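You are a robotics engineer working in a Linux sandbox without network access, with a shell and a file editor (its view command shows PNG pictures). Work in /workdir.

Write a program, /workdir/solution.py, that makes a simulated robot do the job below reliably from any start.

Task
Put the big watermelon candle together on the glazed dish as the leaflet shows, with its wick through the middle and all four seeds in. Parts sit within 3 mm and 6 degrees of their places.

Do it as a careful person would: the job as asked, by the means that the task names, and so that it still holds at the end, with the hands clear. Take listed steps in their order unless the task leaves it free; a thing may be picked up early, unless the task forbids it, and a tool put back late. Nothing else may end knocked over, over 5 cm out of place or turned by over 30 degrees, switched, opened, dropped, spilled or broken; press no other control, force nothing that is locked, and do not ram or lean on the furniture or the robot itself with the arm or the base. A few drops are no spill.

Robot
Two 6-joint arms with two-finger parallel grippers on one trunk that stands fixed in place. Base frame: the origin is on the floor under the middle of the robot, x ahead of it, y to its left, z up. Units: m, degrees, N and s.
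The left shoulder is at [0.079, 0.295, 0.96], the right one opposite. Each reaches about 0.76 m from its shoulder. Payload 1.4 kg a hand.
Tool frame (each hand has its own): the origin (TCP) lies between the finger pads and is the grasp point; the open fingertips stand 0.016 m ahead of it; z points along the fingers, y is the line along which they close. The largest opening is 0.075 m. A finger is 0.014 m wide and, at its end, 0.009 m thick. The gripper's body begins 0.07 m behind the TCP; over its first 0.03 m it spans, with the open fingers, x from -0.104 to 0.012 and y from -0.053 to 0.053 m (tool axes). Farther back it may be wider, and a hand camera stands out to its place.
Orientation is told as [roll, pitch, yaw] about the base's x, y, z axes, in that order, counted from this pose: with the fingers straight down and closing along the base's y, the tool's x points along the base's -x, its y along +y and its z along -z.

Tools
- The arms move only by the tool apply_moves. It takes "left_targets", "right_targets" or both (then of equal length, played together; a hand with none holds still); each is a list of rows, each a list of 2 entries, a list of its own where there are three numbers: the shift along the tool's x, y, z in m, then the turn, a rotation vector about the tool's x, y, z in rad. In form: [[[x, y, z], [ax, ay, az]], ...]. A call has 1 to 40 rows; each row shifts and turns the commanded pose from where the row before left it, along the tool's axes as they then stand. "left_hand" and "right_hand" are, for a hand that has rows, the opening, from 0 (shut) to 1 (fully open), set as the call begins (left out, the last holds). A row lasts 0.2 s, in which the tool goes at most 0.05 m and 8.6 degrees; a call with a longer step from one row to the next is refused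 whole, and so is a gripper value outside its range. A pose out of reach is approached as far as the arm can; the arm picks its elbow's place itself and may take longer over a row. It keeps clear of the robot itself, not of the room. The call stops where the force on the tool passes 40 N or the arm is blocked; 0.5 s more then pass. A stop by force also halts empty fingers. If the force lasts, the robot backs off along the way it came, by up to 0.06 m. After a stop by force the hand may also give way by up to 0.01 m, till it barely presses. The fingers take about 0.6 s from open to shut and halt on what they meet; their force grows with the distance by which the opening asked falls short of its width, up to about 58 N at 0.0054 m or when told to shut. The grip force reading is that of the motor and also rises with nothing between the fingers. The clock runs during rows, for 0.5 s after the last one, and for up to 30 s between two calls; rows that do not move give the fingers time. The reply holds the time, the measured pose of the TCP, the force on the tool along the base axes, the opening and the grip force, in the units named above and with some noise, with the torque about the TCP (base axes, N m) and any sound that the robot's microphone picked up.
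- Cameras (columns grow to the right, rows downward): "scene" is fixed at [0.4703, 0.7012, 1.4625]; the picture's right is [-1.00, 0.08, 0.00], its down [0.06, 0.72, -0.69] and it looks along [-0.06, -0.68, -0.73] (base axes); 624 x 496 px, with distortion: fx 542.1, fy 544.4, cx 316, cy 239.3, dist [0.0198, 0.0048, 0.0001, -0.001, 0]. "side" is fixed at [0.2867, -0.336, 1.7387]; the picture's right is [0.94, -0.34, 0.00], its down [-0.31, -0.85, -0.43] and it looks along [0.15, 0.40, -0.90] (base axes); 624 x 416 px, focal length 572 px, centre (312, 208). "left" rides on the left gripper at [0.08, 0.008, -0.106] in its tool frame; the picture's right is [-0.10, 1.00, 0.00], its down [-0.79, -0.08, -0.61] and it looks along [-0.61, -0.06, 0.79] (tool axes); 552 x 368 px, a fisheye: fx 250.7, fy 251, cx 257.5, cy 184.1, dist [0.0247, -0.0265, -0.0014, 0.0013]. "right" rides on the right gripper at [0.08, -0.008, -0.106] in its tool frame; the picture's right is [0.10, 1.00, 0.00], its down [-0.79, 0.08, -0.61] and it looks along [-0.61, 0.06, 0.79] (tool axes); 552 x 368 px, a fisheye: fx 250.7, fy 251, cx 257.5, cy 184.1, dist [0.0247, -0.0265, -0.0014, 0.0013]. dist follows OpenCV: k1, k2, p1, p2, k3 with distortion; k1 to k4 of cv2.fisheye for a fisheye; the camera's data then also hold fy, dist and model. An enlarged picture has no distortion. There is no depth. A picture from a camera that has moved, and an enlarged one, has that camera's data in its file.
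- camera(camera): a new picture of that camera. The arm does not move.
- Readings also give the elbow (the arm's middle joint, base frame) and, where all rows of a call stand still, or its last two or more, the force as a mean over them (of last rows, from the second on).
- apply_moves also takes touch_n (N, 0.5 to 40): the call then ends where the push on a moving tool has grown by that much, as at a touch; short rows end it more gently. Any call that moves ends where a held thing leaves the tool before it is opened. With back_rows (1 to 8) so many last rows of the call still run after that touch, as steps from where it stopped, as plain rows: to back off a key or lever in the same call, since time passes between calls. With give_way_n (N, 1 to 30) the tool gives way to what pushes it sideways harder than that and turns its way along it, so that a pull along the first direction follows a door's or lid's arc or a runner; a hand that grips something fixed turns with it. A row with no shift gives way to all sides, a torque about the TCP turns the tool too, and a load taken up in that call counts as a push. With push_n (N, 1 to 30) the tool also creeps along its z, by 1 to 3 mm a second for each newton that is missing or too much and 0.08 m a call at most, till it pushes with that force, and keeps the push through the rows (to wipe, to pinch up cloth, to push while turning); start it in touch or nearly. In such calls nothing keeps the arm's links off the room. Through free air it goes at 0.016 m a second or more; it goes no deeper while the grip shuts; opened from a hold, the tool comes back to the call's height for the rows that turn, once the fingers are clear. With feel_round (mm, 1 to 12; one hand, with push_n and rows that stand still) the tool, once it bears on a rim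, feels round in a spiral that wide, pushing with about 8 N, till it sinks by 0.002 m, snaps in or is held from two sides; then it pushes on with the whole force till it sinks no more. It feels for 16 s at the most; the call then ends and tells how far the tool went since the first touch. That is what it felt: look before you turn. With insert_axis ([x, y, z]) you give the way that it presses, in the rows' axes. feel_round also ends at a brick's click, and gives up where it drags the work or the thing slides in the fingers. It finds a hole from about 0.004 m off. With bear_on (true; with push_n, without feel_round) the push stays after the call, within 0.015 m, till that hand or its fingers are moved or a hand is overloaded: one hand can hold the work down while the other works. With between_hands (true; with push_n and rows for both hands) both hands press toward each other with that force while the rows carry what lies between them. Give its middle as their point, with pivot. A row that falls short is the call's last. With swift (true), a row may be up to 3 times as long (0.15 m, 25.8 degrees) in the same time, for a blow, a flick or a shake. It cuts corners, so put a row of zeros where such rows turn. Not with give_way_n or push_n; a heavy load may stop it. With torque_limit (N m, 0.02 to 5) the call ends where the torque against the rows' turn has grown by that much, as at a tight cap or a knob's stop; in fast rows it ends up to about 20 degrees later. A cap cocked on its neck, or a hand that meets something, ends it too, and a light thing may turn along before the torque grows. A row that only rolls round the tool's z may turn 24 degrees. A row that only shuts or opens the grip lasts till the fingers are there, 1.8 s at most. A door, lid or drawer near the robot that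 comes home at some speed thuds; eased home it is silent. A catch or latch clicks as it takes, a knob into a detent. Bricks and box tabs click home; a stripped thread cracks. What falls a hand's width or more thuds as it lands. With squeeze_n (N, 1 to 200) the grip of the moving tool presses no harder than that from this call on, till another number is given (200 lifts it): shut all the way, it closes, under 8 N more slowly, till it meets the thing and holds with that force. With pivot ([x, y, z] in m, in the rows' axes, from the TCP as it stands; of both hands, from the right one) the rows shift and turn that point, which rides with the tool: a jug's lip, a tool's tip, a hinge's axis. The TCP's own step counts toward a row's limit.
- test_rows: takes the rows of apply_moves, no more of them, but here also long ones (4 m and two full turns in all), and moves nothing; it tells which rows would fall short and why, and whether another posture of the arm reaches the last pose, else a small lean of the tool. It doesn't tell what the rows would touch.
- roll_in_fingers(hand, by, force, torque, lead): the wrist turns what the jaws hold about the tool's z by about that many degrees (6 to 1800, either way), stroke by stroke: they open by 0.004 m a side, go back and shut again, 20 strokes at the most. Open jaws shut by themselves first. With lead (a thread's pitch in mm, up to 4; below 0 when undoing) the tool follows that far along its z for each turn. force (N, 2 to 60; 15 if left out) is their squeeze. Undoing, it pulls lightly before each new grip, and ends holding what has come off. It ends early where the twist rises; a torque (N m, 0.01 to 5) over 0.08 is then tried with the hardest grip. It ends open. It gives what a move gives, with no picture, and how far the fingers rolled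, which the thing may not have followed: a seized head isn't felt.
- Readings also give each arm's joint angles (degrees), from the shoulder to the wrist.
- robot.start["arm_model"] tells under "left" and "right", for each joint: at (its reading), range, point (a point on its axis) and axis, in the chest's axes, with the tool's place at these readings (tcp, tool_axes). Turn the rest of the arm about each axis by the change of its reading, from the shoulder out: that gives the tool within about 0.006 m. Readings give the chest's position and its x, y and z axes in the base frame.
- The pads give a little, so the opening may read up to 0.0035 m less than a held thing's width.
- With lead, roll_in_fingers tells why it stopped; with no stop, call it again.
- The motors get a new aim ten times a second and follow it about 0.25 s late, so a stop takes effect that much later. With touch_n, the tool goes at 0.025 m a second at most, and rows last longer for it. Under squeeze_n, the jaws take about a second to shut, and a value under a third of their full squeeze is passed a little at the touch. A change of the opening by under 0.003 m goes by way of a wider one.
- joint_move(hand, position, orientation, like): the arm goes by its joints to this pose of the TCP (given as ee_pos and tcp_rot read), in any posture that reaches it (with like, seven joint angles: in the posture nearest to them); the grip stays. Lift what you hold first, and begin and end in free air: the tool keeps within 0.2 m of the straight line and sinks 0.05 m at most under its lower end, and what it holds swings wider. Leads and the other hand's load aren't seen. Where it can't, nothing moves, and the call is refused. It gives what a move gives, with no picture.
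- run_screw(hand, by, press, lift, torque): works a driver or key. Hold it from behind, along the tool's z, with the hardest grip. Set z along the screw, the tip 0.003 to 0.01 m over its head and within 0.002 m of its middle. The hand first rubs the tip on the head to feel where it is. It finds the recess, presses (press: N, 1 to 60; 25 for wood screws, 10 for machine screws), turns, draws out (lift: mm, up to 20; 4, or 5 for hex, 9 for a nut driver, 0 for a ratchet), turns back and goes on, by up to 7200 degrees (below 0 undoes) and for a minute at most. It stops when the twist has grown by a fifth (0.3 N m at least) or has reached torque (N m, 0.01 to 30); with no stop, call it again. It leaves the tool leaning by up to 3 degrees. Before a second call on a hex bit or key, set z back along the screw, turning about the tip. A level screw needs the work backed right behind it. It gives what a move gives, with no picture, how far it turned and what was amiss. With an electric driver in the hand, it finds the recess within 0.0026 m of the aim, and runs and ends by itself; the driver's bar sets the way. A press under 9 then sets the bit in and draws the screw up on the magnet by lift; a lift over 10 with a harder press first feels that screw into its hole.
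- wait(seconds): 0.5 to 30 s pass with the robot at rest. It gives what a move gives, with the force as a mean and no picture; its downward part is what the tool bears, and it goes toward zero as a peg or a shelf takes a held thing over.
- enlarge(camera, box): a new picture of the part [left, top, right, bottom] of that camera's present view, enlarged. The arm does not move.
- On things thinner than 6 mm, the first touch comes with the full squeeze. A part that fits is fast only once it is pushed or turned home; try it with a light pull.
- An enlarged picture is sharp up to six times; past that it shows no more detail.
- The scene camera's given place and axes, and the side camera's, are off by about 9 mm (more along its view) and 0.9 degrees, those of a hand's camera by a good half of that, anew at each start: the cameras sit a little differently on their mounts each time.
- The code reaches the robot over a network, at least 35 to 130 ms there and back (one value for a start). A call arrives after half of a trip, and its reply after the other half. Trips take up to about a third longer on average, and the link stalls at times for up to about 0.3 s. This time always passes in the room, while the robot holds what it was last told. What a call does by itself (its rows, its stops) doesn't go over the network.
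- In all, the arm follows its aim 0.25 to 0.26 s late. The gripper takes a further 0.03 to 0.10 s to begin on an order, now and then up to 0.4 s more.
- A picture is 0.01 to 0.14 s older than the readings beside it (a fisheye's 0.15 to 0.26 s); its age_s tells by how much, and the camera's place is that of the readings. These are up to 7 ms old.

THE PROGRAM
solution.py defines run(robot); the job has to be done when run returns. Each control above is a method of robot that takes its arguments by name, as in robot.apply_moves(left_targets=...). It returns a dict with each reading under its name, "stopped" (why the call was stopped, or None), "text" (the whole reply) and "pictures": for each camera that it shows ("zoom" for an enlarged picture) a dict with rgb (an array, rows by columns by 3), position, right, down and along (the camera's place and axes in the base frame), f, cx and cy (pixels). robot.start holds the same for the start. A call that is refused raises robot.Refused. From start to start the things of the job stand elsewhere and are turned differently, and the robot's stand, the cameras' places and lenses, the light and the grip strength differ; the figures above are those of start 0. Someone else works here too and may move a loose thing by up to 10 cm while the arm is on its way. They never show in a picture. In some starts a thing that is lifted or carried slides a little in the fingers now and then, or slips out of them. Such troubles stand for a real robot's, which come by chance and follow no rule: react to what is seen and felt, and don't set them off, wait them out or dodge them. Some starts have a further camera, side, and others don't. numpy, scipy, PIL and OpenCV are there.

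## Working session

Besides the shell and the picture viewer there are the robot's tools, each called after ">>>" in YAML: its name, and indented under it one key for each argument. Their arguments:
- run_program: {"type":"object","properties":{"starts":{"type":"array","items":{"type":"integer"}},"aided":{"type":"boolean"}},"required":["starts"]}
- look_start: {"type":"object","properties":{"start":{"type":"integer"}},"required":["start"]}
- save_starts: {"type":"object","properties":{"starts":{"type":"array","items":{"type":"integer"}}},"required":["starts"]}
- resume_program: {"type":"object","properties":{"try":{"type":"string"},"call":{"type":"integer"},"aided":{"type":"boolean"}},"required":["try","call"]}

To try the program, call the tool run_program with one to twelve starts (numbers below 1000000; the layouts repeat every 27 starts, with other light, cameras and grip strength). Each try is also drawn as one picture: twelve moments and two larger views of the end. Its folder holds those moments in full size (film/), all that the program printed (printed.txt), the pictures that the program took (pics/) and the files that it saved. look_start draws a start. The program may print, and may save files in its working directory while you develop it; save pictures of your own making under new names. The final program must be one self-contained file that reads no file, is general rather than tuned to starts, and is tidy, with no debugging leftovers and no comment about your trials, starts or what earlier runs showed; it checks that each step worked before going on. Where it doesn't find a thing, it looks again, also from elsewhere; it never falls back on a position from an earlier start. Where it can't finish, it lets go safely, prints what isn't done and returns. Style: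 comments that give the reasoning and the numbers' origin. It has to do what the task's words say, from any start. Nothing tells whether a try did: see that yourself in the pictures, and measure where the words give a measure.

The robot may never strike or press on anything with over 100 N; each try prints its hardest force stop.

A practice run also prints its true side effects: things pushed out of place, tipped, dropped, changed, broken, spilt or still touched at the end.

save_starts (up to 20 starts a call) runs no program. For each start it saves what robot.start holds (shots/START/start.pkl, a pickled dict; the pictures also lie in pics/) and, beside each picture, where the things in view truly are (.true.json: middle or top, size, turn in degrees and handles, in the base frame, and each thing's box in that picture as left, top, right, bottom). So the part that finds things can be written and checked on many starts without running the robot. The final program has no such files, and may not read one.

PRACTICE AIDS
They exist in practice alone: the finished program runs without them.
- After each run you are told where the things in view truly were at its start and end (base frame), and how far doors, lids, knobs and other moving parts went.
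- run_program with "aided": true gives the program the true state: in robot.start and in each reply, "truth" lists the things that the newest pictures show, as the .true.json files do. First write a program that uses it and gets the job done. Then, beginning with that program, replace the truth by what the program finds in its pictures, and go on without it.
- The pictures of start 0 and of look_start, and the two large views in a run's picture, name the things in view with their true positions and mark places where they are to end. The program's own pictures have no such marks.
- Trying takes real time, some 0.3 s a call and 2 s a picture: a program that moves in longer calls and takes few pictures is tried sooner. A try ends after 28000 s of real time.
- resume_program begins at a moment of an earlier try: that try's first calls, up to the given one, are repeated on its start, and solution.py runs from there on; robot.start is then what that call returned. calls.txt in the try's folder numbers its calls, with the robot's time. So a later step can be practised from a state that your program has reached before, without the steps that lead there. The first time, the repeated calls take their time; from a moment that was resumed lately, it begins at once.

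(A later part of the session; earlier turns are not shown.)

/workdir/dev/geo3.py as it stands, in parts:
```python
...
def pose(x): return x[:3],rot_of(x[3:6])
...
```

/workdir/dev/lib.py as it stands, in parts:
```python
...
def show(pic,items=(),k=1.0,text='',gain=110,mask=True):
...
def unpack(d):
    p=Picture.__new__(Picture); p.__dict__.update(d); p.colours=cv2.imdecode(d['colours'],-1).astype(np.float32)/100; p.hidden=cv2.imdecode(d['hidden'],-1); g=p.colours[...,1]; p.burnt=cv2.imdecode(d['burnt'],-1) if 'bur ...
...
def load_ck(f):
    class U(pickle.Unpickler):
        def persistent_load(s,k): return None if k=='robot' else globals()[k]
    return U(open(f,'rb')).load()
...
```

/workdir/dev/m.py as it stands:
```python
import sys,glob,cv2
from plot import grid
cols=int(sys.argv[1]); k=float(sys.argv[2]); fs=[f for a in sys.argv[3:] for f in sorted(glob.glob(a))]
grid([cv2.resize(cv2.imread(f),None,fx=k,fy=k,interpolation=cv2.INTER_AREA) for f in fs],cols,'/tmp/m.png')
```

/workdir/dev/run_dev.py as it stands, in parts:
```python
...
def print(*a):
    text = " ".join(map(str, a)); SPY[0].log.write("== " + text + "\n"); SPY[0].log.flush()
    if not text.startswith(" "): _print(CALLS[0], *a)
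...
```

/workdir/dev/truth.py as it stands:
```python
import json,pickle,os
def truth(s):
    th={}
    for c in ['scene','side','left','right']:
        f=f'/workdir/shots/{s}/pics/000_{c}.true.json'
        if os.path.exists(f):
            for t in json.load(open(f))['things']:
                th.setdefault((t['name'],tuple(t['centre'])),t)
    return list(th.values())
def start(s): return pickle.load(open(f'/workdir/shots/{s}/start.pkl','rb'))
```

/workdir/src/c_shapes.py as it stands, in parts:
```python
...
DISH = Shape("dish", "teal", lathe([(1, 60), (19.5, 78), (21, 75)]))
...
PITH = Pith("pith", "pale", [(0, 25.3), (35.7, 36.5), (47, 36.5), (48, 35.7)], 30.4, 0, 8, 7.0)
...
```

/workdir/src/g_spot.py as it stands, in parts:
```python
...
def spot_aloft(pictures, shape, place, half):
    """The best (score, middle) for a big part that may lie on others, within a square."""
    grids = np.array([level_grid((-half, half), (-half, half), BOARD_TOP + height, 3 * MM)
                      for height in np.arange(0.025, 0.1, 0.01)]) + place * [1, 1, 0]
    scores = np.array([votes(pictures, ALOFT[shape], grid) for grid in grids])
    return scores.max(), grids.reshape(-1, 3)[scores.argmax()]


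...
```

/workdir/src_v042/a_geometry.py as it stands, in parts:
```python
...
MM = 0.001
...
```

```bash
cd /workdir; cat dev/lib.py dev/hooks.py dev/run_dev.py | head -230; ls runs/044_start620 | head -60
```

```text
import glob,pickle,sys
for f in sorted(glob.glob('/workdir/src/[a-y]_*.py')): exec(compile(open(f).read(),f,'exec'))
from plot import grid,panel
from truth import truth
np.set_printoptions(precision=2,suppress=True,linewidth=200)
U6=np.array([MM]*3+[DEG]*3)
def show(pic,items=(),k=1.0,text='',gain=110,mask=True):
    im=np.clip(pic.colours[...,::-1]*gain,0,255).astype(np.uint8).copy()
    if mask: im[(cv2.dilate(pic.hidden,np.ones((3,3)))>0)&(pic.hidden==0)]=(0,255,255)
    im=cv2.resize(im,None,fx=k,fy=k,interpolation=cv2.INTER_CUBIC if k>1 else cv2.INTER_AREA)
    for edges,pose in items:
        for e in edges(carry(inverse(pose),pic.eye)):
            uv=pic.pixels(carry(pose,e.points))
            if len(uv):
                for u in uv[pic.sees(uv)]*k: im[max(0,int(u[1]-.5)):int(u[1]+1.5),max(0,int(u[0]-.5)):int(u[0]+1.5)]=(255,0,255)
    cv2.putText(im,text,(4,14),0,.45,(255,255,255),1); return im
def unpack(d):
    p=Picture.__new__(Picture); p.__dict__.update(d); p.colours=cv2.imdecode(d['colours'],-1).astype(np.float32)/100; p.hidden=cv2.imdecode(d['hidden'],-1); g=p.colours[...,1]; p.burnt=cv2.imdecode(d['burnt'],-1) if 'burnt' in d else (g>.96*g.max()).astype(np.uint8); return p
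def pack(p): return dict(p.__dict__, colours=cv2.imencode(".png", np.clip(p.colours * 100 + .5, 0, 255).astype(np.uint8))[1], hidden=cv2.imencode(".png", p.hidden)[1], burnt=cv2.imencode(".png", p.burnt)[1])
SH={'rind':RIND,'pith':PITH,'heart':HEART,'wick':WICK,'seed':SEED,'dish':DISH}
def load_survey(f):
    S=pickle.load(open(f,'rb')); T=list({(t['name'],tuple(t['centre'])):t for t in S['truth']}.values())
    d=S['board']+DISH_ON_BOARD-[t['centre'] for t in T if 'dish' in t['name']][0]; d[2]=0
    return [unpack(p) for p in S['pics']],Room(S['board']),T,d
def load_fit(f):
    F=pickle.load(open(f,'rb')); F['pics']=[unpack(p) for p in F['pics']]; return F
def load_ck(f):
    class U(pickle.Unpickler):
        def persistent_load(s,k): return None if k=='robot' else globals()[k]
    return U(open(f,'rb')).load()
def agree(pic,edges,pose,k=1.5,text='',gain=130):
    """green: agreeing, red: not, with the found place in blue"""
    im=show(pic,(),k,text,gain); scale=pic.scale_at(pose[:3,3]); px=max(2.5,.55*MM*scale)
    for e in edges(carry(inverse(pose),pic.eye)):
        if not len(e.points): continue
        pts,n,pl,fd=find_edges(pic,pose,e,px); uv=pic.pixels(carry(pose,pts))
        for u,nn,p,f in zip(uv,n,pl,fd):
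            ok=f and abs((p-u)@nn)<.48*px
            cv2.circle(im,tuple((u*k).astype(int).tolist()),1,(0,255,0) if ok else (0,0,255),-1)
            if f and not ok: cv2.circle(im,tuple((p*k).astype(int).tolist()),1,(255,0,0),-1)
    return im

def wrapped(angle, period=2 * math.pi): return (angle + period / 2) % period - period / 2

# ---- development hooks ----
import pickle, time, sys, traceback
np.set_printoptions(precision=1, suppress=True, linewidth=200)
FITS = []; CALLS = [0]; TRUTH = {}
class Spy:
    def __init__(s, r): SPY.append(s); s.r = r; s.start = r.start; s.Refused = r.Refused; s.log = open("calls.log", "w")
    def __getattr__(s, name):
        def f(**kw):
            CALLS[0] += 1; out = getattr(s.r, name)(**kw)
            if out.get("truth") and out.get("pictures"): TRUTH["now"] = out["truth"]; TRUTH.setdefault("all", []).extend(out["truth"])
            h = "left" if "left_targets" in kw else "right"
            s.log.write(f"{CALLS[0]} {name} {sys._getframe(1).f_code.co_name}<{'<'.join(x.name for x in traceback.extract_stack()[-3:-8:-1])} " + (f"{h} n={len(kw[h + '_targets'])} t={out['time']} p={out[h + '_ee_pos']} F={out[h + '_force']} w={out[h + '_gripper_width']} g={out[h + '_grip_force']} {out['stopped'] or ''} {out.get('sound') or out.get('sounds') or ''}" if name == "apply_moves" else "") + "\n"); s.log.flush()
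            return out
        return f
def overlay(pic, items, text):
    im = np.clip(pic.colours[..., ::-1] * 125, 0, 255).astype(np.uint8).copy()
    im[(cv2.dilate(pic.hidden, np.ones((3, 3))) > 0) & (pic.hidden == 0)] = (0, 200, 200)
    for edges, pose, col in items:
        for e in edges(carry(inverse(pose), pic.eye)):
            if len(e.points):
                uv = pic.pixels(carry(pose, e.points))
                for u in uv[pic.sees(uv)]: im[max(0, int(u[1] - .5)):int(u[1] + 1.5), max(0, int(u[0] - .5)):int(u[0] + 1.5)] = col
    cv2.putText(im, text, (4, 16), 0, .5, (0, 0, 0), 3); cv2.putText(im, text, (4, 16), 0, .5, (255, 255, 255), 1); return im
_fit_init = Fit.__init__
FL = open("fits.log", "w")
def _spy_fit(self, pictures, edges, guess, spread, reach):
    _fit_init(self, pictures, edges, guess, spread, reach)
    st = [x.name for x in traceback.extract_stack()[-2:-8:-1] if x.name != "fit_again"]; fr = sys._getframe(1).f_locals; name = fr["shape"].name if "shape" in fr else ""
    FITS.append(1); tag = f"{CALLS[0]:04d}_{len(FITS):04d}_{name}_{st[1]}"
    FL.write(f"{tag} {st[2]} sup {self.support:.2f} n {self.seen} moved {gap(guess, self.pose) / spread_of(1, 1, 1)} at {self.pose[:3, 3] / MM}\n"); FL.flush()
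    if name and not QUIET[0] and st[1] != "_best_guess":
        cv2.imwrite(f"fit_{tag}.jpg", overlay(pictures[-1], [(edges, guess, (255, 200, 0)), (edges, self.pose, (255, 0, 255))], f"{tag} {self.support:.2f}"))
        pickle.dump(dict(pics=[pack(p) for p in pictures], guess=guess, spread=spread, reach=reach, pose=self.pose, name=name, truth=TRUTH.get("now")), open(f"fit_{tag}.pkl", "wb"))
QUIET = [False]
def pack(p): return dict(p.__dict__, colours=cv2.imencode(".png", np.clip(p.colours * 100 + .5, 0, 255).astype(np.uint8))[1], hidden=cv2.imencode(".png", p.hidden)[1], burnt=cv2.imencode(".png", p.burnt)[1])
Fit.__init__ = _spy_fit
_recognise = Eyes.recognise
def _spy_recognise(self, part, picture, *a):
    guess = part.pose; ok = _recognise(self, part, picture, *a); tag = f"{CALLS[0]:04d}_{len(FITS):04d}_{part.shape.name}_recognise"
    cv2.imwrite(f"fit_{tag}.jpg", overlay(picture, [(part.shape.edges, guess, (255, 200, 0)), (part.shape.edges, part.pose, (255, 0, 255))], f"{tag} {ok:.2f} {tilt_of(part.pose) / DEG:.0f}"))
    pickle.dump(dict(pics=[pack(picture)], guess=guess, pose=part.pose, name=part.shape.name, truth=TRUTH.get("now"), ok=ok), open(f"fit_{tag}.pkl", "wb")); return ok
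Eyes.recognise = _spy_recognise
_seed_shift = Eyes.seed_shift
def _spy_shift(seed, picture):
    d = _seed_shift(seed, picture); tag = f"{CALLS[0]:04d}_{len(FITS):04d}_seed_shift"; pose = seed.pose if d is None else shift(*d) @ seed.pose
    text = "none" if d is None else f"{-np.sign(d[2]) * length(d) / MM:.1f}"; FL.write(f"{tag} {text}\n")
    cv2.imwrite(f"fit_{tag}.jpg", overlay(picture, [(SEED.edges, seed.pose, (255, 200, 0)), (SEED.edges, pose, (255, 0, 255))], f"{tag} {text}"))
    pickle.dump(dict(pics=[pack(picture)], guess=seed.pose, pose=pose, name="seed", truth=TRUTH.get("now")), open(f"fit_{tag}.pkl", "wb")); return d
Eyes.seed_shift = staticmethod(_spy_shift)
_land = Arm._land
LANDS = []
def _spy_land(self, commands, start, end, learning):
    q0, leads = self.q, self.leads.copy(); _land(self, commands, start, end, learning)
    LANDS.append(dict(call=CALLS[0], hand=self.hand, q0=q0, start=start, end=end, q=self.q, leads=leads, learning=max(learning), held=self.held and self.held.shape.name))
    SPY[0].log.write("     turn " + " ".join(f"{a / DEG:5.1f}" for a in end - start) + " miss " + " ".join(f"{a / DEG:5.2f}" for a in self.q - end) + f" mm {gap(tool_at(self.hand, end), tool_at(self.hand, self.q))[:3] / MM}\n")
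Arm._land = _spy_land
SPY = []
def guarded(f):
    def run(robot):
        try: f(robot)
        except Exception as e:
            print("EXC", repr(e), "at call", CALLS[0], "<".join(f"{x.name}:{x.lineno}" for x in traceback.extract_tb(e.__traceback__)[::-1][:6]))
        pickle.dump(LANDS, open("lands.pkl", "wb"))
    return run
import io
class _P(pickle.Pickler):
    def persistent_id(s, o):
        if isinstance(o, Spy): return "robot"
        if isinstance(o, (Shape, type)):
            for k, v in globals().items():
                if v is o and k[0] != "_" and (isinstance(o, Shape) or o.__module__ == Shape.__module__): return k
class _U(pickle.Unpickler):
    def persistent_load(s, k): return SPY[0] if k == "robot" else globals()[k]
def checkpoint(job, tag=""):
    with open(f"ck_{CALLS[0]:04d}{tag}.pkl", "wb") as f: _P(f).dump((job, CALLS[0], TRUTH.get("now")))
def restore(path):
    job, CALLS[0], TRUTH["now"] = _U(open(path, "rb")).load(); return job
Part.doubted = Part.astray = False

def wrapped(angle, period=2 * math.pi): return (angle + period / 2) % period - period / 2
RESUME = None
_move_one = Job.move_one
def _spy_move(self, shape, base):
    SPY[0].log.write(f"== move {shape.name}\n"); return _move_one(self, shape, base)
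Job.move_one = _spy_move
_advance = Job.advance
def _spy_advance(self): checkpoint(self); return _advance(self)
Job.advance = _spy_advance
_survey = Job.survey
def _spy_survey(self):
    pictures = _survey(self)
    if not os.path.exists("survey.pkl"): pickle.dump(dict(pics=[pack(p) for p in pictures], board=self.room.board, truth=TRUTH.get("all")), open("survey.pkl", "wb"))
    return pictures
Job.survey = _spy_survey
_print = print
def print(*a):
    text = " ".join(map(str, a)); SPY[0].log.write("== " + text + "\n"); SPY[0].log.flush()
    if not text.startswith(" "): _print(CALLS[0], *a)
_drop = Arm.drop
def _spy_drop(self):
    part = _drop(self); print("DROP", part.shape.name, "from dish", (part.pose[:3, 3] - JOB[0].room.dish.pose[:3, 3]) / MM, "in", "<".join(x.name for x in traceback.extract_stack()[-5:-10:-1])); return part
Arm.drop = _spy_drop
JOB = []
_seated = Eyes.seated_fit
def _spy_seated(self, part, picture):
    fit = _seated(self, part, picture); print(" ", part.shape.name, fit and (f"{fit.support:.2f}", gap(JOB[0].seat_of(part), fit.pose) / spread_of(1, 1, 1))); return fit
Eyes.seated_fit = _spy_seated
_stuck = Eyes.is_stuck
def _spy_stuck(self, *a):
    fit = _stuck(self, *a)
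    if fit: print("STUCK")
    return fit
Eyes.is_stuck = _spy_stuck
def _spied(f):
    def g(arm, end, *a):
        short = f(arm, end, *a); print("  short", round(short / MM, 1), gap(end, arm.tool @ arm.in_hand) / spread_of(1, 1, 1)); return short
    return staticmethod(g)
Hands._swing_in, Hands._lower = _spied(Hands._swing_in), _spied(Hands._lower)
def verdict(robot):
    T = robot.camera(camera="scene").get("truth") or []
    dish = [t for t in T if "dish" in t["name"]]
    if not dish: return
    c = np.array(dish[0]["centre"]); out = []; heart = [t for t in T if "heart" in t["name"]]
    for t in T:
        n = [k for k in ("rind", "pith", "wick", "heart", "seed") if k in t["name"]]
        if not n: continue
        z = dict(rind=.771, pith=.780, wick=.796, heart=.789, seed=.817)[n[0]]; d = (np.array(t["centre"]) - c)[:2]; yaw = ""
        if n[0] == "seed" and heart:
            k = round((bearing(d) / DEG - heart[0]["yaw"] - 45) / 90) * 90 + heart[0]["yaw"] + 45
            d = d - .01835 * np.array([math.cos(k * DEG), math.sin(k * DEG)]); yaw = f" y{wrapped(t['yaw'] - k, 360):.0f}"
        out.append(f"{n[0]} {length(d) / MM:.1f} z{(t['centre'][2] - z) / MM:.0f} t{t['tilt']}{yaw}")
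    print("TRUE", " | ".join(out))
import os
@guarded
def run(robot):
    robot = Spy(robot)
    if RESUME: job = restore(RESUME); JOB.append(job)
    else: job = Job(robot); JOB.append(job)
    try: job.build()
    except Trouble as trouble: print("GIVE UP", trouble)
    job.leave(); print("left:", [shape.name for shape in job.to_do()]); verdict(robot)
_freely = Eyes.recognise_freely
def _spy_freely(self, part, pictures):
    guess = part.pose; QUIET[0] = True; t = time.process_time(); ok = _freely(self, part, pictures); QUIET[0] = False
    tag = f"{CALLS[0]:04d}_{part.shape.name}_free"; print("  free", round(ok, 2), f"t{tilt_of(part.pose) / DEG:.0f}", round(time.process_time() - t, 1), "s")
    cv2.imwrite(f"fit_{tag}.jpg", np.hstack([overlay(p, [(part.shape.edges, part.pose, (255, 0, 255))], f"{tag} {ok:.2f}") for p in pictures]))
    with open(f"free_{CALLS[0]:04d}.pkl", "wb") as f: _P(f).dump((self, part, guess, [pack(p) for p in pictures], TRUTH.get("now")))
    return ok
Eyes.recognise_freely = _spy_freely
calls.log
calls.txt
ck_0008.pkl
ck_0067.pkl
ck_0118.pkl
ck_0135.pkl
ck_0142.pkl
film
film.png
fit_0051_0041_rind_recognise.jpg
fit_0051_0041_rind_recognise.pkl
fit_0051_0042_heart_recognise.jpg
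fit_0051_0042_heart_recognise.pkl
fit_0051_0043_pith_recognise.jpg
fit_0051_0043_pith_recognise.pkl
fit_0058_0046_rind__refit.jpg
fit_0058_0046_rind__refit.pkl
fit_0060_0047_rind__refit.jpg
fit_0060_0047_rind__refit.pkl
fit_0063_0048_rind__fit_held.jpg
fit_0063_0048_rind__fit_held.pkl
fit_0075_0050_dish_follow_dish.jpg
fit_0075_0050_dish_follow_dish.pkl
fit_0077_0052_dish_follow_dish.jpg
fit_0077_0052_dish_follow_dish.pkl
fit_0079_0054_dish_follow_dish.jpg
fit_0079_0054_dish_follow_dish.pkl
fit_0081_0056_dish_follow_dish.jpg
fit_0081_0056_dish_follow_dish.pkl
fit_0083_0058_dish_follow_dish.jpg
fit_0083_0058_dish_follow_dish.pkl
fit_0084_0059_rind_recognise.jpg
fit_0084_0059_rind_recognise.pkl
fit_0086_0061_dish_follow_dish.jpg
fit_0086_0061_dish_follow_dish.pkl
fit_0087_0062_rind_recognise.jpg
fit_0087_0062_rind_recognise.pkl
fit_0089_0064_dish_follow_dish.jpg
fit_0089_0064_dish_follow_dish.pkl
fit_0090_0065_rind_recognise.jpg
fit_0090_0065_rind_recognise.pkl
fit_0090_rind_free.jpg
fit_0095_0139_dish_follow_dish.jpg
fit_0095_0139_dish_follow_dish.pkl
fit_0096_0140_rind__refit.jpg
fit_0096_0140_rind__refit.pkl
fit_0098_0141_rind__refit.jpg
fit_0098_0141_rind__refit.pkl
fit_0101_0142_rind__fit_held.jpg
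fit_0101_0142_rind__fit_held.pkl
fit_0105_0143_rind__fit_held.jpg
fit_0105_0143_rind__fit_held.pkl
fit_0105_0144_dish__refit.jpg
fit_0105_0144_dish__refit.pkl
fit_0118_0145_dish_seated_fit.jpg
fit_0118_0145_dish_seated_fit.pkl
fit_0118_0146_rind_seated_fit.jpg
fit_0118_0146_rind_seated_fit.pkl
fit_0125_0148_pith__refit.jpg
fit_0125_0148_pith__refit.pkl
```

```bash
cd /workdir; cat src/b_vision.py
```

```text
# ---------------------------------------------------------------------------------------------
# Pictures
# ---------------------------------------------------------------------------------------------

def ramp(value, low, high):
    return np.clip((value - low) / (high - low), 0.0, 1.0)


def tone(colours, name):
    """How much colours look like a material, from 0 to 1.

    The colours are relative to the grey board's, which takes out the camera's cast and the
    light's strength. Hues are judged by ratios, so that shade does not change them. Each ramp
    lies between the material's value and that of the things it is seen against.
    """
    r, g, b = (colours[..., i] + 0.1 for i in range(3))  # the 0.1 calms the grain in dark pixels
    if name == "red":
        return ramp(r / g, 1.35, 1.9)
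    if name == "green":
        return np.minimum(ramp(g / r, 1.04, 1.4), ramp(g / b, 0.92, 1.08))
    if name == "teal":
        return ramp(np.minimum(g, b) / r, 1.08, 1.5)
    if name == "wood":
        return ramp(r / b, 1.05, 1.55)
    if name == "grey":
        return 1 - ramp(r / b, 1.0, 1.55)
    if name == "lit red":
        return ramp(r, 0.5, 2.0)
    if name == "pale":
        return ramp(np.log(g), -0.9, 0.9)
    if name == "white":
        return ramp(np.log(np.minimum(np.minimum(r, g), b)), -0.9, 0.9)
    if name == "steel":  # bright and a little blue
        return ramp(np.log(b) + 1.5 * np.clip(np.log(b / r), -0.05, 0.2), -0.9, 1.1)
    return 1 - ramp(np.maximum(np.maximum(r, g), b), 0.3, 1.2)  # dark


def camera_pose(data):
    """Where a picture's camera is read to be."""
    u, _, vt = np.linalg.svd(np.column_stack([data["right"], data["down"], data["along"]]))
    pose = shift(*data["position"])
    pose[:3, :3] = u @ vt
    return pose


def sample(image, pixels):
    """The image's values at pixel places (a pixel's middle lies at its index + 0.5)."""
    flat = np.clip(pixels.reshape(-1, 2), -9, 9999).astype(np.float32) - 0.5
    rows = np.resize(flat, (len(flat) // 1024 + 1, 1024, 2))  # remap takes no very long rows
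    values = cv2.remap(image, rows, None, cv2.INTER_LINEAR, borderMode=cv2.BORDER_REPLICATE)
    return values.reshape(-1, *image.shape[2:])[:len(flat)].reshape(pixels.shape[:-1]
                                                                     + image.shape[2:])


class Picture:
    """A hand camera's picture, fisheye or enlarged, with the camera's pose."""

    def __init__(self, data, pose, grey):
        self.colours = (data["rgb"] / grey).astype(np.float32)
        self.burnt = (data["rgb"][..., 1] > 245).astype(np.uint8)
        self.pose = pose
        self.focal = np.array([data["f"], data.get("fy", data["f"])], float)
        self.centre = np.array([data["cx"], data["cy"]], float)
        self.lens = np.array(data["dist"], float) if data.get("model") == "fisheye" else None
        self.size = np.array(self.colours.shape[1::-1])
        self.hidden = np.ones(self.colours.shape[:2], np.uint8)  # 1 where there is nothing to see
        self.hidden[2:-2, 2:-2] = 0
        if self.lens is not None:
            # The fisheye's picture ends in a black ring, some 63 degrees from its axis.
            v, u = np.indices(self.hidden.shape)
            self.hidden[np.hypot(u - self.centre[0], v - self.centre[1]) > 1.05 * data["f"]] = 1

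    @property
    def eye(self):
        return self.pose[:3, 3]

    def pixels(self, points):
        local = (np.asarray(points, float) - self.eye) @ self.pose[:3, :3]
        if self.lens is None:
            scale = 1 / np.maximum(local[..., 2], 1e-4)
        else:
            off_axis = length(local[..., :2]) + 1e-12
            angle = np.minimum(np.arctan2(off_axis, local[..., 2]), 1.5)
            scale = angle * (1 + angle ** 2 * np.polyval(self.lens[::-1], angle ** 2)) / off_axis
        return local[..., :2] * scale[..., None] * self.focal + self.centre

    def scale_at(self, point):
        """Pixels per metre."""
        return self.focal[0] / length(point - self.eye)

    def sees(self, pixels):
        return sample(self.hidden, pixels) == 0

    def silhouette(self, points, margin=0):
        """A mask of the points' convex hull, grown by the margin in pixels."""
        mask = np.zeros_like(self.hidden)
        corners = np.clip(self.pixels(points) - 0.5, -3000, 3000) * 8
        hull = cv2.convexHull(corners.astype(np.int32))
        cv2.fillConvexPoly(mask, hull, 1, cv2.LINE_8, 3)
        if margin >= 1:
            cv2.polylines(mask, [hull], True, 1, int(2 * margin), cv2.LINE_8, 3)
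        return mask

    def without(self, solids, margin=1.0 * MM):
        """The same picture with convex solids blanked out, each with a margin around it."""
        rest = Picture.__new__(Picture)
        rest.__dict__.update(self.__dict__, hidden=self.hidden.copy())
        for points in solids:
            if ((points - self.eye) @ self.pose[:3, 2]).min() > 0.01 or self.lens is not None:
                rest.hidden |= self.silhouette(points, 1 + margin * self.scale_at(points.mean(0)))
        return rest


# ---------------------------------------------------------------------------------------------
# Fitting a model's edges to pictures
# ---------------------------------------------------------------------------------------------

class Edge:
    """Points along a model's edge; the material lies on the side away from 'outward'."""

    def __init__(self, corners, inside, material, spacing, closed=True):
        corners = np.asarray(corners, float)
        if closed:
            corners = np.vstack([corners, corners[:1]])
        sides = np.diff(corners, axis=0)
        ends = np.cumsum(length(sides))
        places = np.arange(spacing / 2, ends[-1], spacing)
        side = np.searchsorted(ends, places)
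        self.along = unit(sides)[side]
        self.points = corners[side + 1] - self.along * (ends[side] - places)[:, None]
        self.outward = unit(self.points - inside)
        self.material = material

    def only(self, keep):
        self.points, self.along, self.outward = (a[keep] for a in (self.points, self.along,
                                                                   self.outward))
        return self

    def moved(self, pose):
        self.points = carry(pose, self.points)
        self.along, self.outward = (way @ pose[:3, :3].T for way in (self.along, self.outward))
        return self

    def around_hollow(self):
        self.outward = -self.outward
        return self


def outline(points, eye, material, spacing):
    """The edge of a convex solid as seen from the eye."""
    middle = points.mean(0)
    ahead = unit(middle - eye)
    across = np.linalg.svd(ahead[None])[2][1:]
    flat = (points - eye) @ across.T / ((points - eye) @ ahead)[:, None]
    hull = cv2.convexHull(flat.astype(np.float32), returnPoints=False)[:, 0]
    return Edge(points[hull], middle, material, spacing)


def find_edges(picture, pose, edge, reach):
    """Searches across a model's edge, within reach pixels, for the step out of its material.

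    Gives the model's points in view, their normals in the picture, the pixels found and whether
    a step was there at all.
    """
    pixels = picture.pixels(carry(pose, edge.points))
    along, outward = (picture.pixels(carry(pose, edge.points + 1e-4 * way)) - pixels
                      for way in (edge.along, edge.outward))
    normals = unit(along)[:, ::-1] * [1, -1]
    normals *= np.sign(np.sum(normals * outward, 1))[:, None]
    stride = max(0.5, reach / 12)
    steps = np.arange(-math.ceil(reach / stride) - 2, math.ceil(reach / stride) + 3) * stride
    # Three parallel lines, averaged, take out most of the grain.
    lines = (pixels[:, None, None] + steps[:, None] * normals[:, None, None]
             + np.array([-1.2, 0, 1.2])[:, None, None] * unit(along)[:, None, None])
    free = picture.sees(lines[:, 1])
    keep = free[:, len(steps) // 2]
    if not keep.any():
        return edge.points[keep], normals[keep], pixels[keep], keep[keep]
    profile = sample(picture.colours, lines[keep]).mean(1)
    free = free[keep]
    # The drop of the material's tone tells which step is meant. The plain change of colour,
    # which blur does not shift to either side, tells where exactly it lies.
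    match = tone(profile, edge.material)
    drop = (match[:, :-4] - match[:, 4:]) * (free[:, :-4] & free[:, 4:])
    if edge.material == "pale":  # in shade a pale thing may be the darker side
        drop = np.maximum(drop, -0.5 * drop)
    change = length(profile[:, 3:-1] - profile[:, 1:-3]) + length(profile[:, 4:] - profile[:, :-4])
    middle = steps[2:-2]
    score = np.sqrt(np.maximum(drop, 0) * change) * (1 - 0.4 * (middle / reach) ** 2)
    rows = np.arange(len(score))
    best = np.clip(score.argmax(1), 2, len(middle) - 3)
    found = drop[rows, best] > 0.03
    best += np.stack([change[rows, best + k] for k in (-1, 0, 1)]).argmax(0) - 1
    before, at, after = (change[rows, best + k] for k in (-1, 0, 1))
    fine = np.clip((after - before) / np.maximum(4 * at - 2 * before - 2 * after, 1e-6), -1, 1)
    places = pixels[keep] + (middle[best] + fine * stride)[:, None] * normals[keep]
    # Where both sides of an edge are burnt out to white, its absence says nothing.
    counts = found | (sample(picture.burnt, pixels[keep] + normals[keep]) == 0)
    return edge.points[keep][counts], normals[keep][counts], places[counts], found[counts]


class Fit:
    """Moves a model from a guessed pose till its edges lie on those in the pictures.

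    edges(eye) gives the model's edges as seen from a point of its own frame. The spread (six
    standard deviations or a covariance, as for nudged) says how far the guess may be off, and
    the reach how far to search at first, in metres.
    """

    EDGE_ERROR = 0.35  # pixels: what is left of an edge's place after a good fit
    INDEPENDENT = 40   # neighbouring points err alike: a picture counts as so many at the most
    SIZE_ERROR = 0.15 * MM  # a model seems too large or small by so much, at its outline

    def __init__(self, pictures, edges, guess, spread, reach):
        spread = np.asarray(spread, float)
        prior = np.diag(spread ** -2.0) if spread.ndim == 1 else np.linalg.inv(spread)
        self.pose, self.information = guess, np.zeros((6, 6))
        self.support, self.seen = 0.0, 0
        self.covariance = np.linalg.inv(prior)
        first = edges(carry(inverse(guess), pictures[0].eye))
        if not first:
            return
        scale = pictures[0].scale_at(carry(guess, first[0].points.mean(0)))
        least = max(2.5, 0.55 * MM * scale)  # the models are true to about a quarter of this
        reach = max(least, reach * scale)
        rounds = math.ceil(math.log(reach / least) / math.log(1.5)) + 1
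        for pixels in list(np.geomspace(reach, least, rounds)) + [least]:
            matches = []
            for picture in pictures:
                eye = carry(inverse(self.pose), picture.eye)
                found = [find_edges(picture, self.pose, edge, pixels) for edge in edges(eye)]
                if found:
                    matches.append((picture, *(np.concatenate(a) for a in zip(*found))))
            self.seen = sum(len(match[1]) for match in matches)
            matches = [match for match in matches if len(match[1])]
            if self.seen < 6:
                self.support = 0.0
                return
            for softness in (0.6, 0.35, 0.24):
                self._step(matches, guess, prior, softness * pixels)
        self.covariance = np.linalg.inv(self.information + prior)

    def _step(self, matches, guess, prior, softness):
        """One Gauss-Newton step; points farther off than the softness count less and less."""
        self.information, pull, agreeing = np.zeros((6, 6)), np.zeros(6), 0
        for picture, points, normals, places, found in matches:
            points = carry(self.pose, points)
            pixels = picture.pixels(points)
            misses = np.sum((places - pixels) * normals, 1)
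            slopes = np.stack([np.sum((picture.pixels(points + 1e-5 * axis) - pixels) * normals, 1)
                               for axis in np.eye(3)], 1) / 1e-5
            spokes = points - points.mean(0)
            size = length(spokes).mean() + 1e-9
            growth = np.sum(slopes * spokes, 1) / size
            slopes = np.hstack([slopes, np.cross(points - self.pose[:3, 3], slopes)])
            weights = found / (1 + (misses / softness) ** 2)
            weights *= (min(1.0, self.INDEPENDENT / max(1, len(points)))
                        / (self.EDGE_ERROR * softness / 0.6) ** 2)
            # What a slightly wrong size explains as well is not put down to the distance.
            weighed = slopes.T * weights
            weighed -= (np.outer(weighed @ growth, growth * weights)
                        / (growth ** 2 @ weights + self.SIZE_ERROR ** -2))
            self.information += weighed @ slopes
            pull += weighed @ misses
            # The big parts' edges are chamfered, and the light may pick out either side of that.
            chamfer = min(0.005 * size, 0.2 * MM) * picture.scale_at(points.mean(0))
            agreeing += np.sum(found & (np.abs(misses) < 2 * softness + chamfer))
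        self.support = agreeing / self.seen
        step = np.linalg.solve(self.information + prior, pull + prior @ gap(self.pose, guess))
        self.pose = nudged(self.pose, step)


def support_of(fit):
    """The share of the model's points in view that lie on an edge of the picture."""
    return fit.support
```

```bash
cd /workdir; ls runs/044_start620 | grep -E "pith_(recog|free)" | head -40; grep -E "^==" runs/044_start620/calls.log | tail -30; cd runs/044_start620; python3 ../../dev/m.py 4 0.7 'fit_01[4-9]*pith_recognise.jpg'
```

```text
fit_0051_0043_pith_recognise.jpg
fit_0051_0043_pith_recognise.pkl
fit_0153_0177_pith_recognise.jpg
fit_0153_0177_pith_recognise.pkl
fit_0156_0192_pith_recognise.jpg
fit_0156_0192_pith_recognise.pkl
fit_0159_0207_pith_recognise.jpg
fit_0159_0207_pith_recognise.pkl
fit_0159_pith_free.jpg
fit_0162_0294_pith_recognise.jpg
fit_0162_0294_pith_recognise.pkl
fit_0165_0308_pith_recognise.jpg
fit_0165_0308_pith_recognise.pkl
fit_0168_0322_pith_recognise.jpg
fit_0168_0322_pith_recognise.pkl
fit_0168_pith_free.jpg
fit_0171_0409_pith_recognise.jpg
fit_0171_0409_pith_recognise.pkl
fit_0174_0424_pith_recognise.jpg
fit_0174_0424_pith_recognise.pkl
fit_0177_0439_pith_recognise.jpg
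fit_0177_0439_pith_recognise.pkl
fit_0177_pith_free.jpg
fit_0182_0538_pith_recognise.jpg
fit_0182_0538_pith_recognise.pkl
fit_0187_0565_pith_recognise.jpg
fit_0187_0565_pith_recognise.pkl
fit_0191_0592_pith_recognise.jpg
fit_0191_0592_pith_recognise.pkl
fit_0191_pith_free.jpg
fit_0235_0697_pith_recognise.jpg
fit_0235_0697_pith_recognise.pkl
fit_0238_0712_pith_recognise.jpg
fit_0238_0712_pith_recognise.pkl
fit_0241_0739_pith_recognise.jpg
fit_0241_0739_pith_recognise.pkl
fit_0241_pith_free.jpg
fit_0246_0838_pith_recognise.jpg
fit_0246_0838_pith_recognise.pkl
fit_0251_0878_pith_recognise.jpg
== move rind
== DROP rind from dish [11.4 30.  44.8] in glide<_travel<go<put<_spy_put
== LANDED rind shell [11. 30. 37.] t0
== let slip
==   free 0.99 t1 8.2 s
== found rind [11.  30.3 36.7] t1 b45
== move rind
==   short -0.0 [-0.9  0.1 -0.   0.2  1.1  0. ]
==   rind ('0.98', array([-0.6,  0. ,  0. ,  0. , -0. , -0. ]))
== move pith
== DROP pith from dish [-4.9  1.1 62.1] in glide<_travel<go<put<_spy_put
== LANDED pith shell [-1.  0. 41.] t0
== let slip
==   rind ('0.99', array([-1.,  0.,  0., -0., -0.,  0.]))
==   free 0.0 t157 12.4 s
==   free 0.0 t114 12.7 s
==   free 0.0 t147 11.3 s
==   free 0.0 t60 11.6 s
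==   free 0.0 t140 16.2 s
==   free 0.0 t102 12.4 s
== vain pith shell [-1.  0. 41.] t0
== EXC Done('not found') at call 257 _spy_search:2959<bring_map_up_to_date:2557<advance:2732<_spy_advance:2862<_spy_advance2:2965<build:2747
```

View /tmp/m.png

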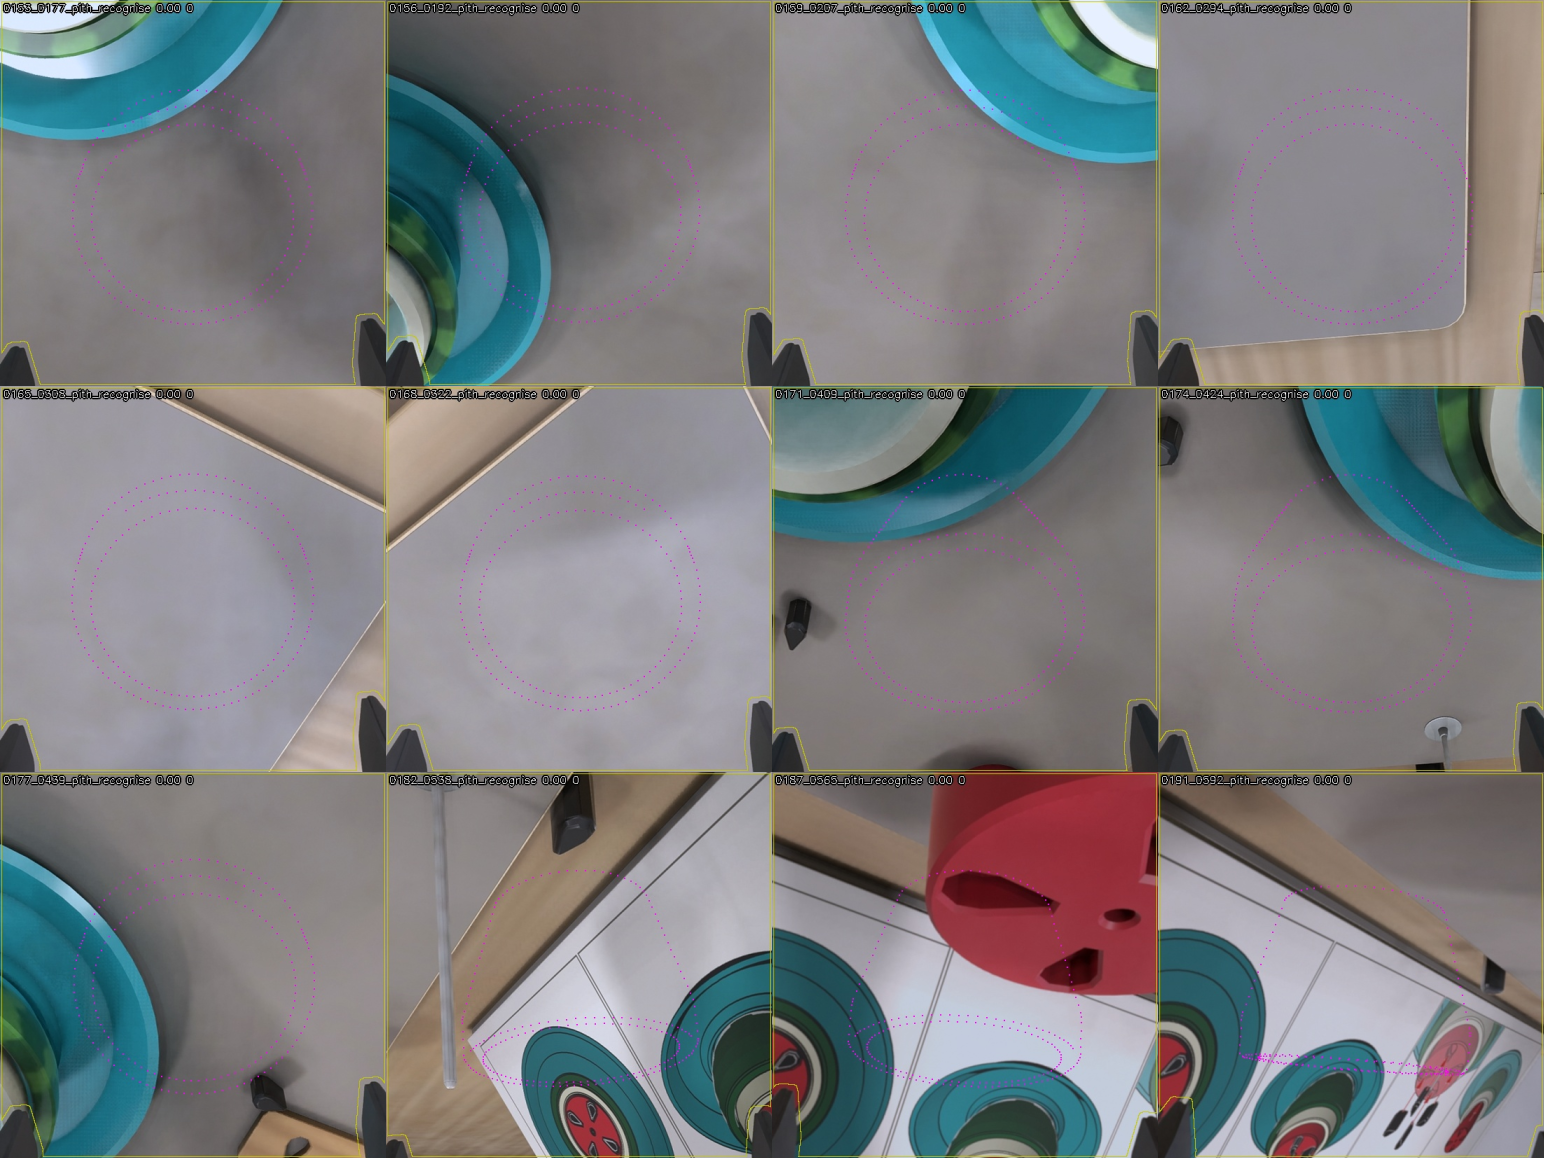

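```bash
cd /workdir; cat > dev/u1.py <<'EOF'
from lib import *
import sys
for run in ['044_start620','044_start614','044_start617']:
    fs=sorted(glob.glob(f'/workdir/runs/{run}/free_*.pkl'))
    pics=[]
    for f in fs:
        eyes,part,guess,ps,T=load_ck(f)
        if part.shape is not PITH: continue
        ps=[unpack(p) for p in ps]; room=eyes.room
        s,m=spot_aloft(ps,PITH,room.dish.middle,DISH.radius)
        print(run,f[-8:],round(s,2),(m-room.dish.pose[:3,3])/MM,'guess',(guess[:3,3]-room.dish.pose[:3,3])/MM)
        pics+=ps
    cv2.imwrite(f'/tmp/u_{run}.png',np.hstack([show(p,gain=110,mask=False) for p in pics[:3]]))
cv2.imwrite('/tmp/m.png',np.vstack([cv2.imread(f'/tmp/u_{r}.png') for r in ['044_start620','044_start614','044_start617']]))
EOF
cd dev; python3 u1.py
```

```text
044_start620 0159.pkl 1.03 [ 3.  6. 55.] guess [63. 75. 21.]
044_start620 0168.pkl 0.68 [ 33. -24.  25.] guess [-62. 275.   0.]
044_start620 0177.pkl 0.68 [ 69. -72.  35.] guess [ 69. -69.   1.]
044_start620 0191.pkl 0.43 [ 60. -45.  25.] guess [238.33 -94.33  -9.  ]
044_start620 0241.pkl 0.66 [-3.  0. 45.] guess [-78. -66.   1.]
044_start620 0256.pkl 0.2 [ 63. -45.  25.] guess [ 227.5 -187.5   -9. ]
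044_start614 0186.pkl 0.8 [ 60. -66.  35.] guess [ 63. -60.  21.]
044_start614 0195.pkl 0.65 [ 3. -9. 35.] guess [-98. 215.   0.]
044_start614 0210.pkl 0.5 [ 66. -63.  25.] guess [ 247.   -107.33   -9.  ]
044_start614 0226.pkl 0.7 [15. 21. 95.] guess [247.   -27.17  -9.  ]
044_start614 0275.pkl 0.59 [72. 45. 35.] guess [ 69. -72.  11.]
044_start614 0290.pkl 0.27 [ 69. -63.  25.] guess [ 251.33 -105.17   -9.  ]
044_start614 0305.pkl 0.05 [ 63. -54.  25.] guess [253.5  -27.17  -9.  ]
044_start617 0191.pkl 0.68 [ -6. -12.  25.] guess [-72.  69.   1.]
044_start617 0200.pkl 0.53 [57. 63. 25.] guess [-47. 269.   0.]
044_start617 0215.pkl 0.57 [66. 51. 35.] guess [ 247.   -118.17   -9.  ]
044_start617 0226.pkl 0.42 [-39. -54.  65.] guess [ 244.83 -209.17   -9.  ]
044_start617 0277.pkl 0.6 [ 3. 12. 25.] guess [-69.  72.   1.]
044_start617 0291.pkl 0.44 [-36. -57.  65.] guess [ 244.83 -209.17   -9.  ]
044_start617 0304.pkl 0.52 [ 33. -66.  75.] guess [ 249.17 -120.33   -9.  ]
```

View /tmp/m.png

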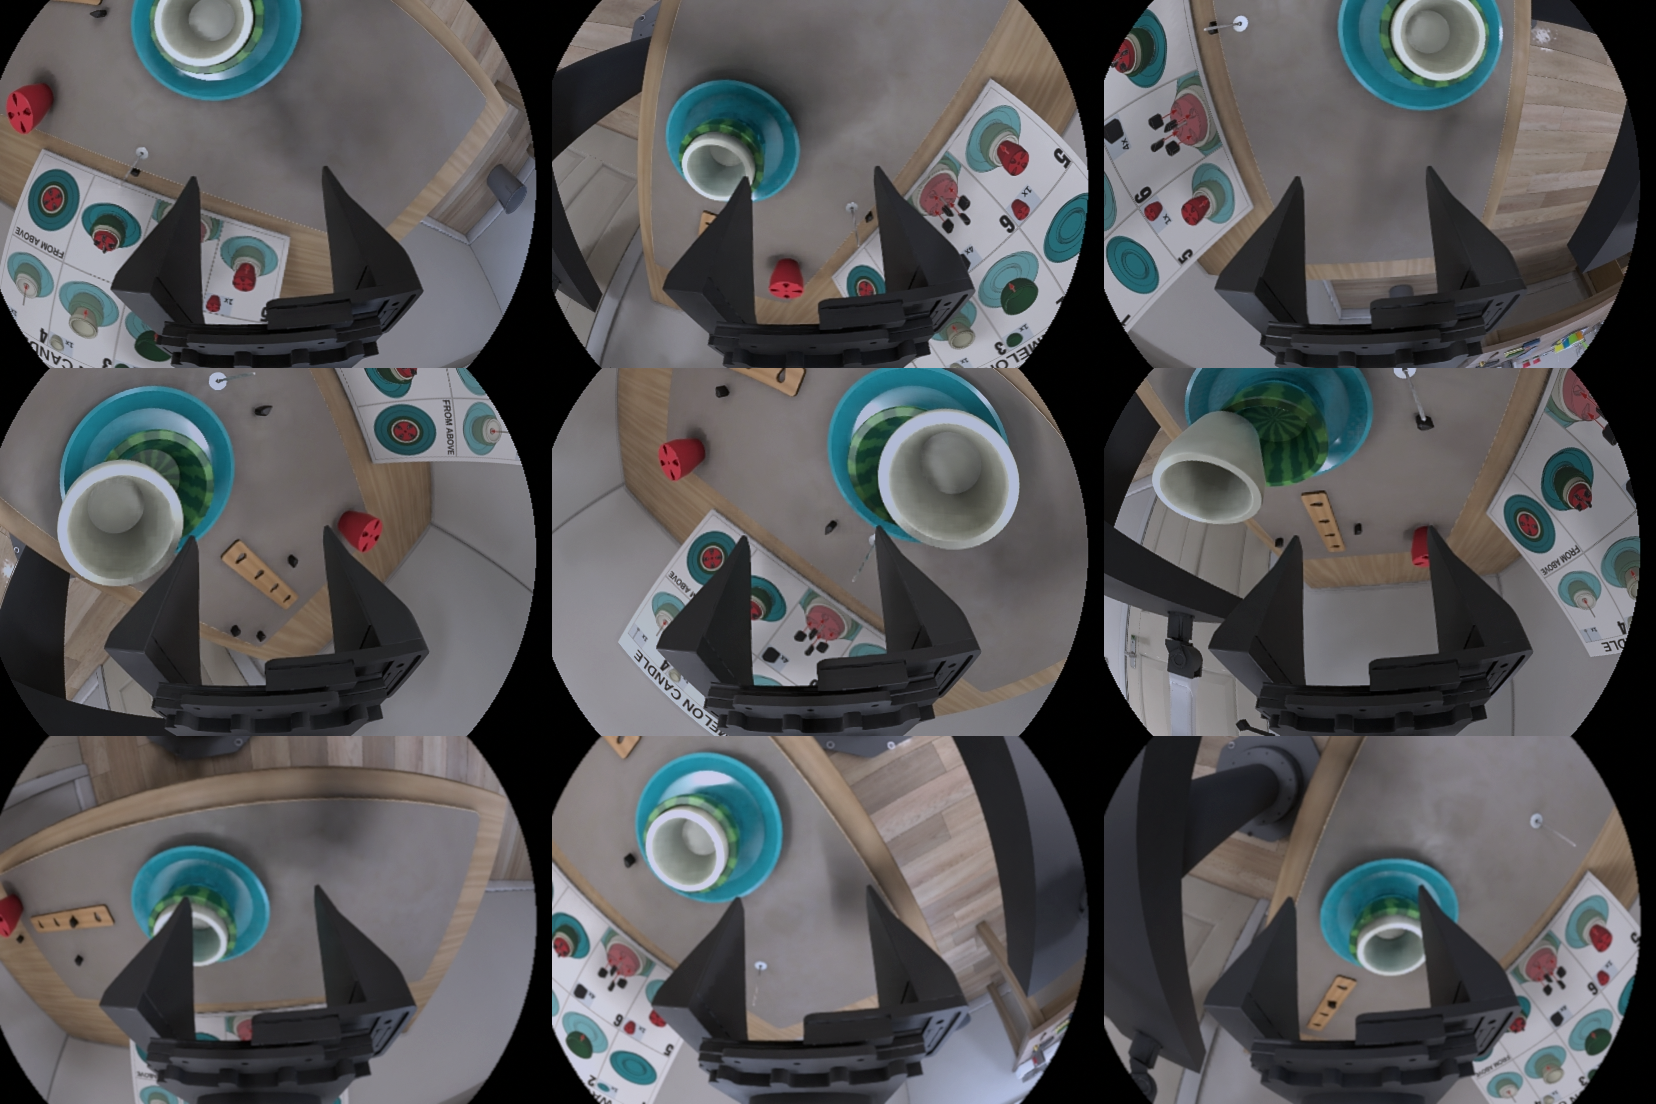

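```bash
cd /workdir; grep -H "DROP" runs/0[0-3]*/printed.txt runs/04[0-3]*/printed.txt | grep -v _spy_put | cut -c1-170 | head -50; grep -H -i "slipped" runs/*/printed.txt | grep -v "^runs/044" | cut -c1-140 | head -60
```

```text
runs/031_start7/printed.txt:377 DROP seed from dish [192.4  76.4  77.7] in _land<_spy_land<glide<_travel<go
runs/032_start41/printed.txt:150 DROP heart from dish [ -51.8 -376.6  101.3] in _land<_spy_land<glide<_travel<go
runs/032_start52/printed.txt:66 DROP rind from dish [107.6 132.9  49.5] in _land<_spy_land<glide<_travel<go
runs/033_start55/printed.txt:143 DROP heart from dish [147.2 -77.8  20.2] in _land<_spy_land<step<rise<take
runs/034_start28/printed.txt:64 DROP rind from dish [124.9 254.7  46.7] in _land<_spy_land<glide<_travel<go
runs/034_start28/printed.txt:126 DROP pith from dish [-35.8 157.5  34.5] in _land<_spy_land<glide<_travel<go
runs/034_start70/printed.txt:148 DROP heart from dish [-22.  -33.2  99.9] in _land<_spy_land<glide<_travel<go
runs/035_start103/printed.txt:430 DROP seed from dish [  56.7 -164.9  104.4] in _land<_spy_land<glide<_travel<go
runs/035_start103/printed.txt:461 DROP seed from dish [  73.8 -150.1   13.6] in _land<_spy_land<step<rise<take
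runs/036_start103/printed.txt:489 DROP seed from dish [-44.9 193.7  13.9] in _land<_spy_land<step<rise<take
runs/037_start103/printed.txt:516 DROP seed from dish [-73.6 200.5  84.6] in _land<_spy_land<glide<_travel<go
runs/037_start103/printed.txt:585 DROP seed from dish [ -68.6 -224.8   30.2] in _land<_spy_land<glide<_travel<go
runs/037_start103/printed.txt:619 DROP seed from dish [ -63.1 -229.9   28.5] in _land<_spy_land<glide<_travel<go
runs/019_start4/printed.txt:66 the rind slipped out of the fingers
runs/019_start4/printed.txt:96 the rind slipped out of the fingers
runs/023_start5/printed.txt:160 the heart slipped out of the fingers
runs/023_start6/printed.txt:158 the heart slipped out of the fingers
runs/031_start7/printed.txt:377 the seed slipped out of the fingers
runs/032_start41/printed.txt:150 the heart slipped out of the fingers
runs/032_start52/printed.txt:66 the rind slipped out of the fingers
runs/033_start55/printed.txt:143 the heart slipped out of the fingers
runs/034_start28/printed.txt:64 the rind slipped out of the fingers
runs/034_start28/printed.txt:126 the pith slipped out of the fingers
runs/034_start70/printed.txt:148 the heart slipped out of the fingers
runs/035_start103/printed.txt:430 the seed slipped out of the fingers
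runs/035_start103/printed.txt:461 the seed slipped out of the fingers
runs/036_start103/printed.txt:489 the seed slipped out of the fingers
runs/037_start103/printed.txt:516 the seed slipped out of the fingers
runs/037_start103/printed.txt:585 the seed slipped out of the fingers
runs/037_start103/printed.txt:619 the seed slipped out of the fingers
runs/043_start604/printed.txt:the rind slipped out of the fingers
runs/043_start606/printed.txt:the pith slipped out of the fingers
runs/043_start607/printed.txt:the rind slipped out of the fingers
```

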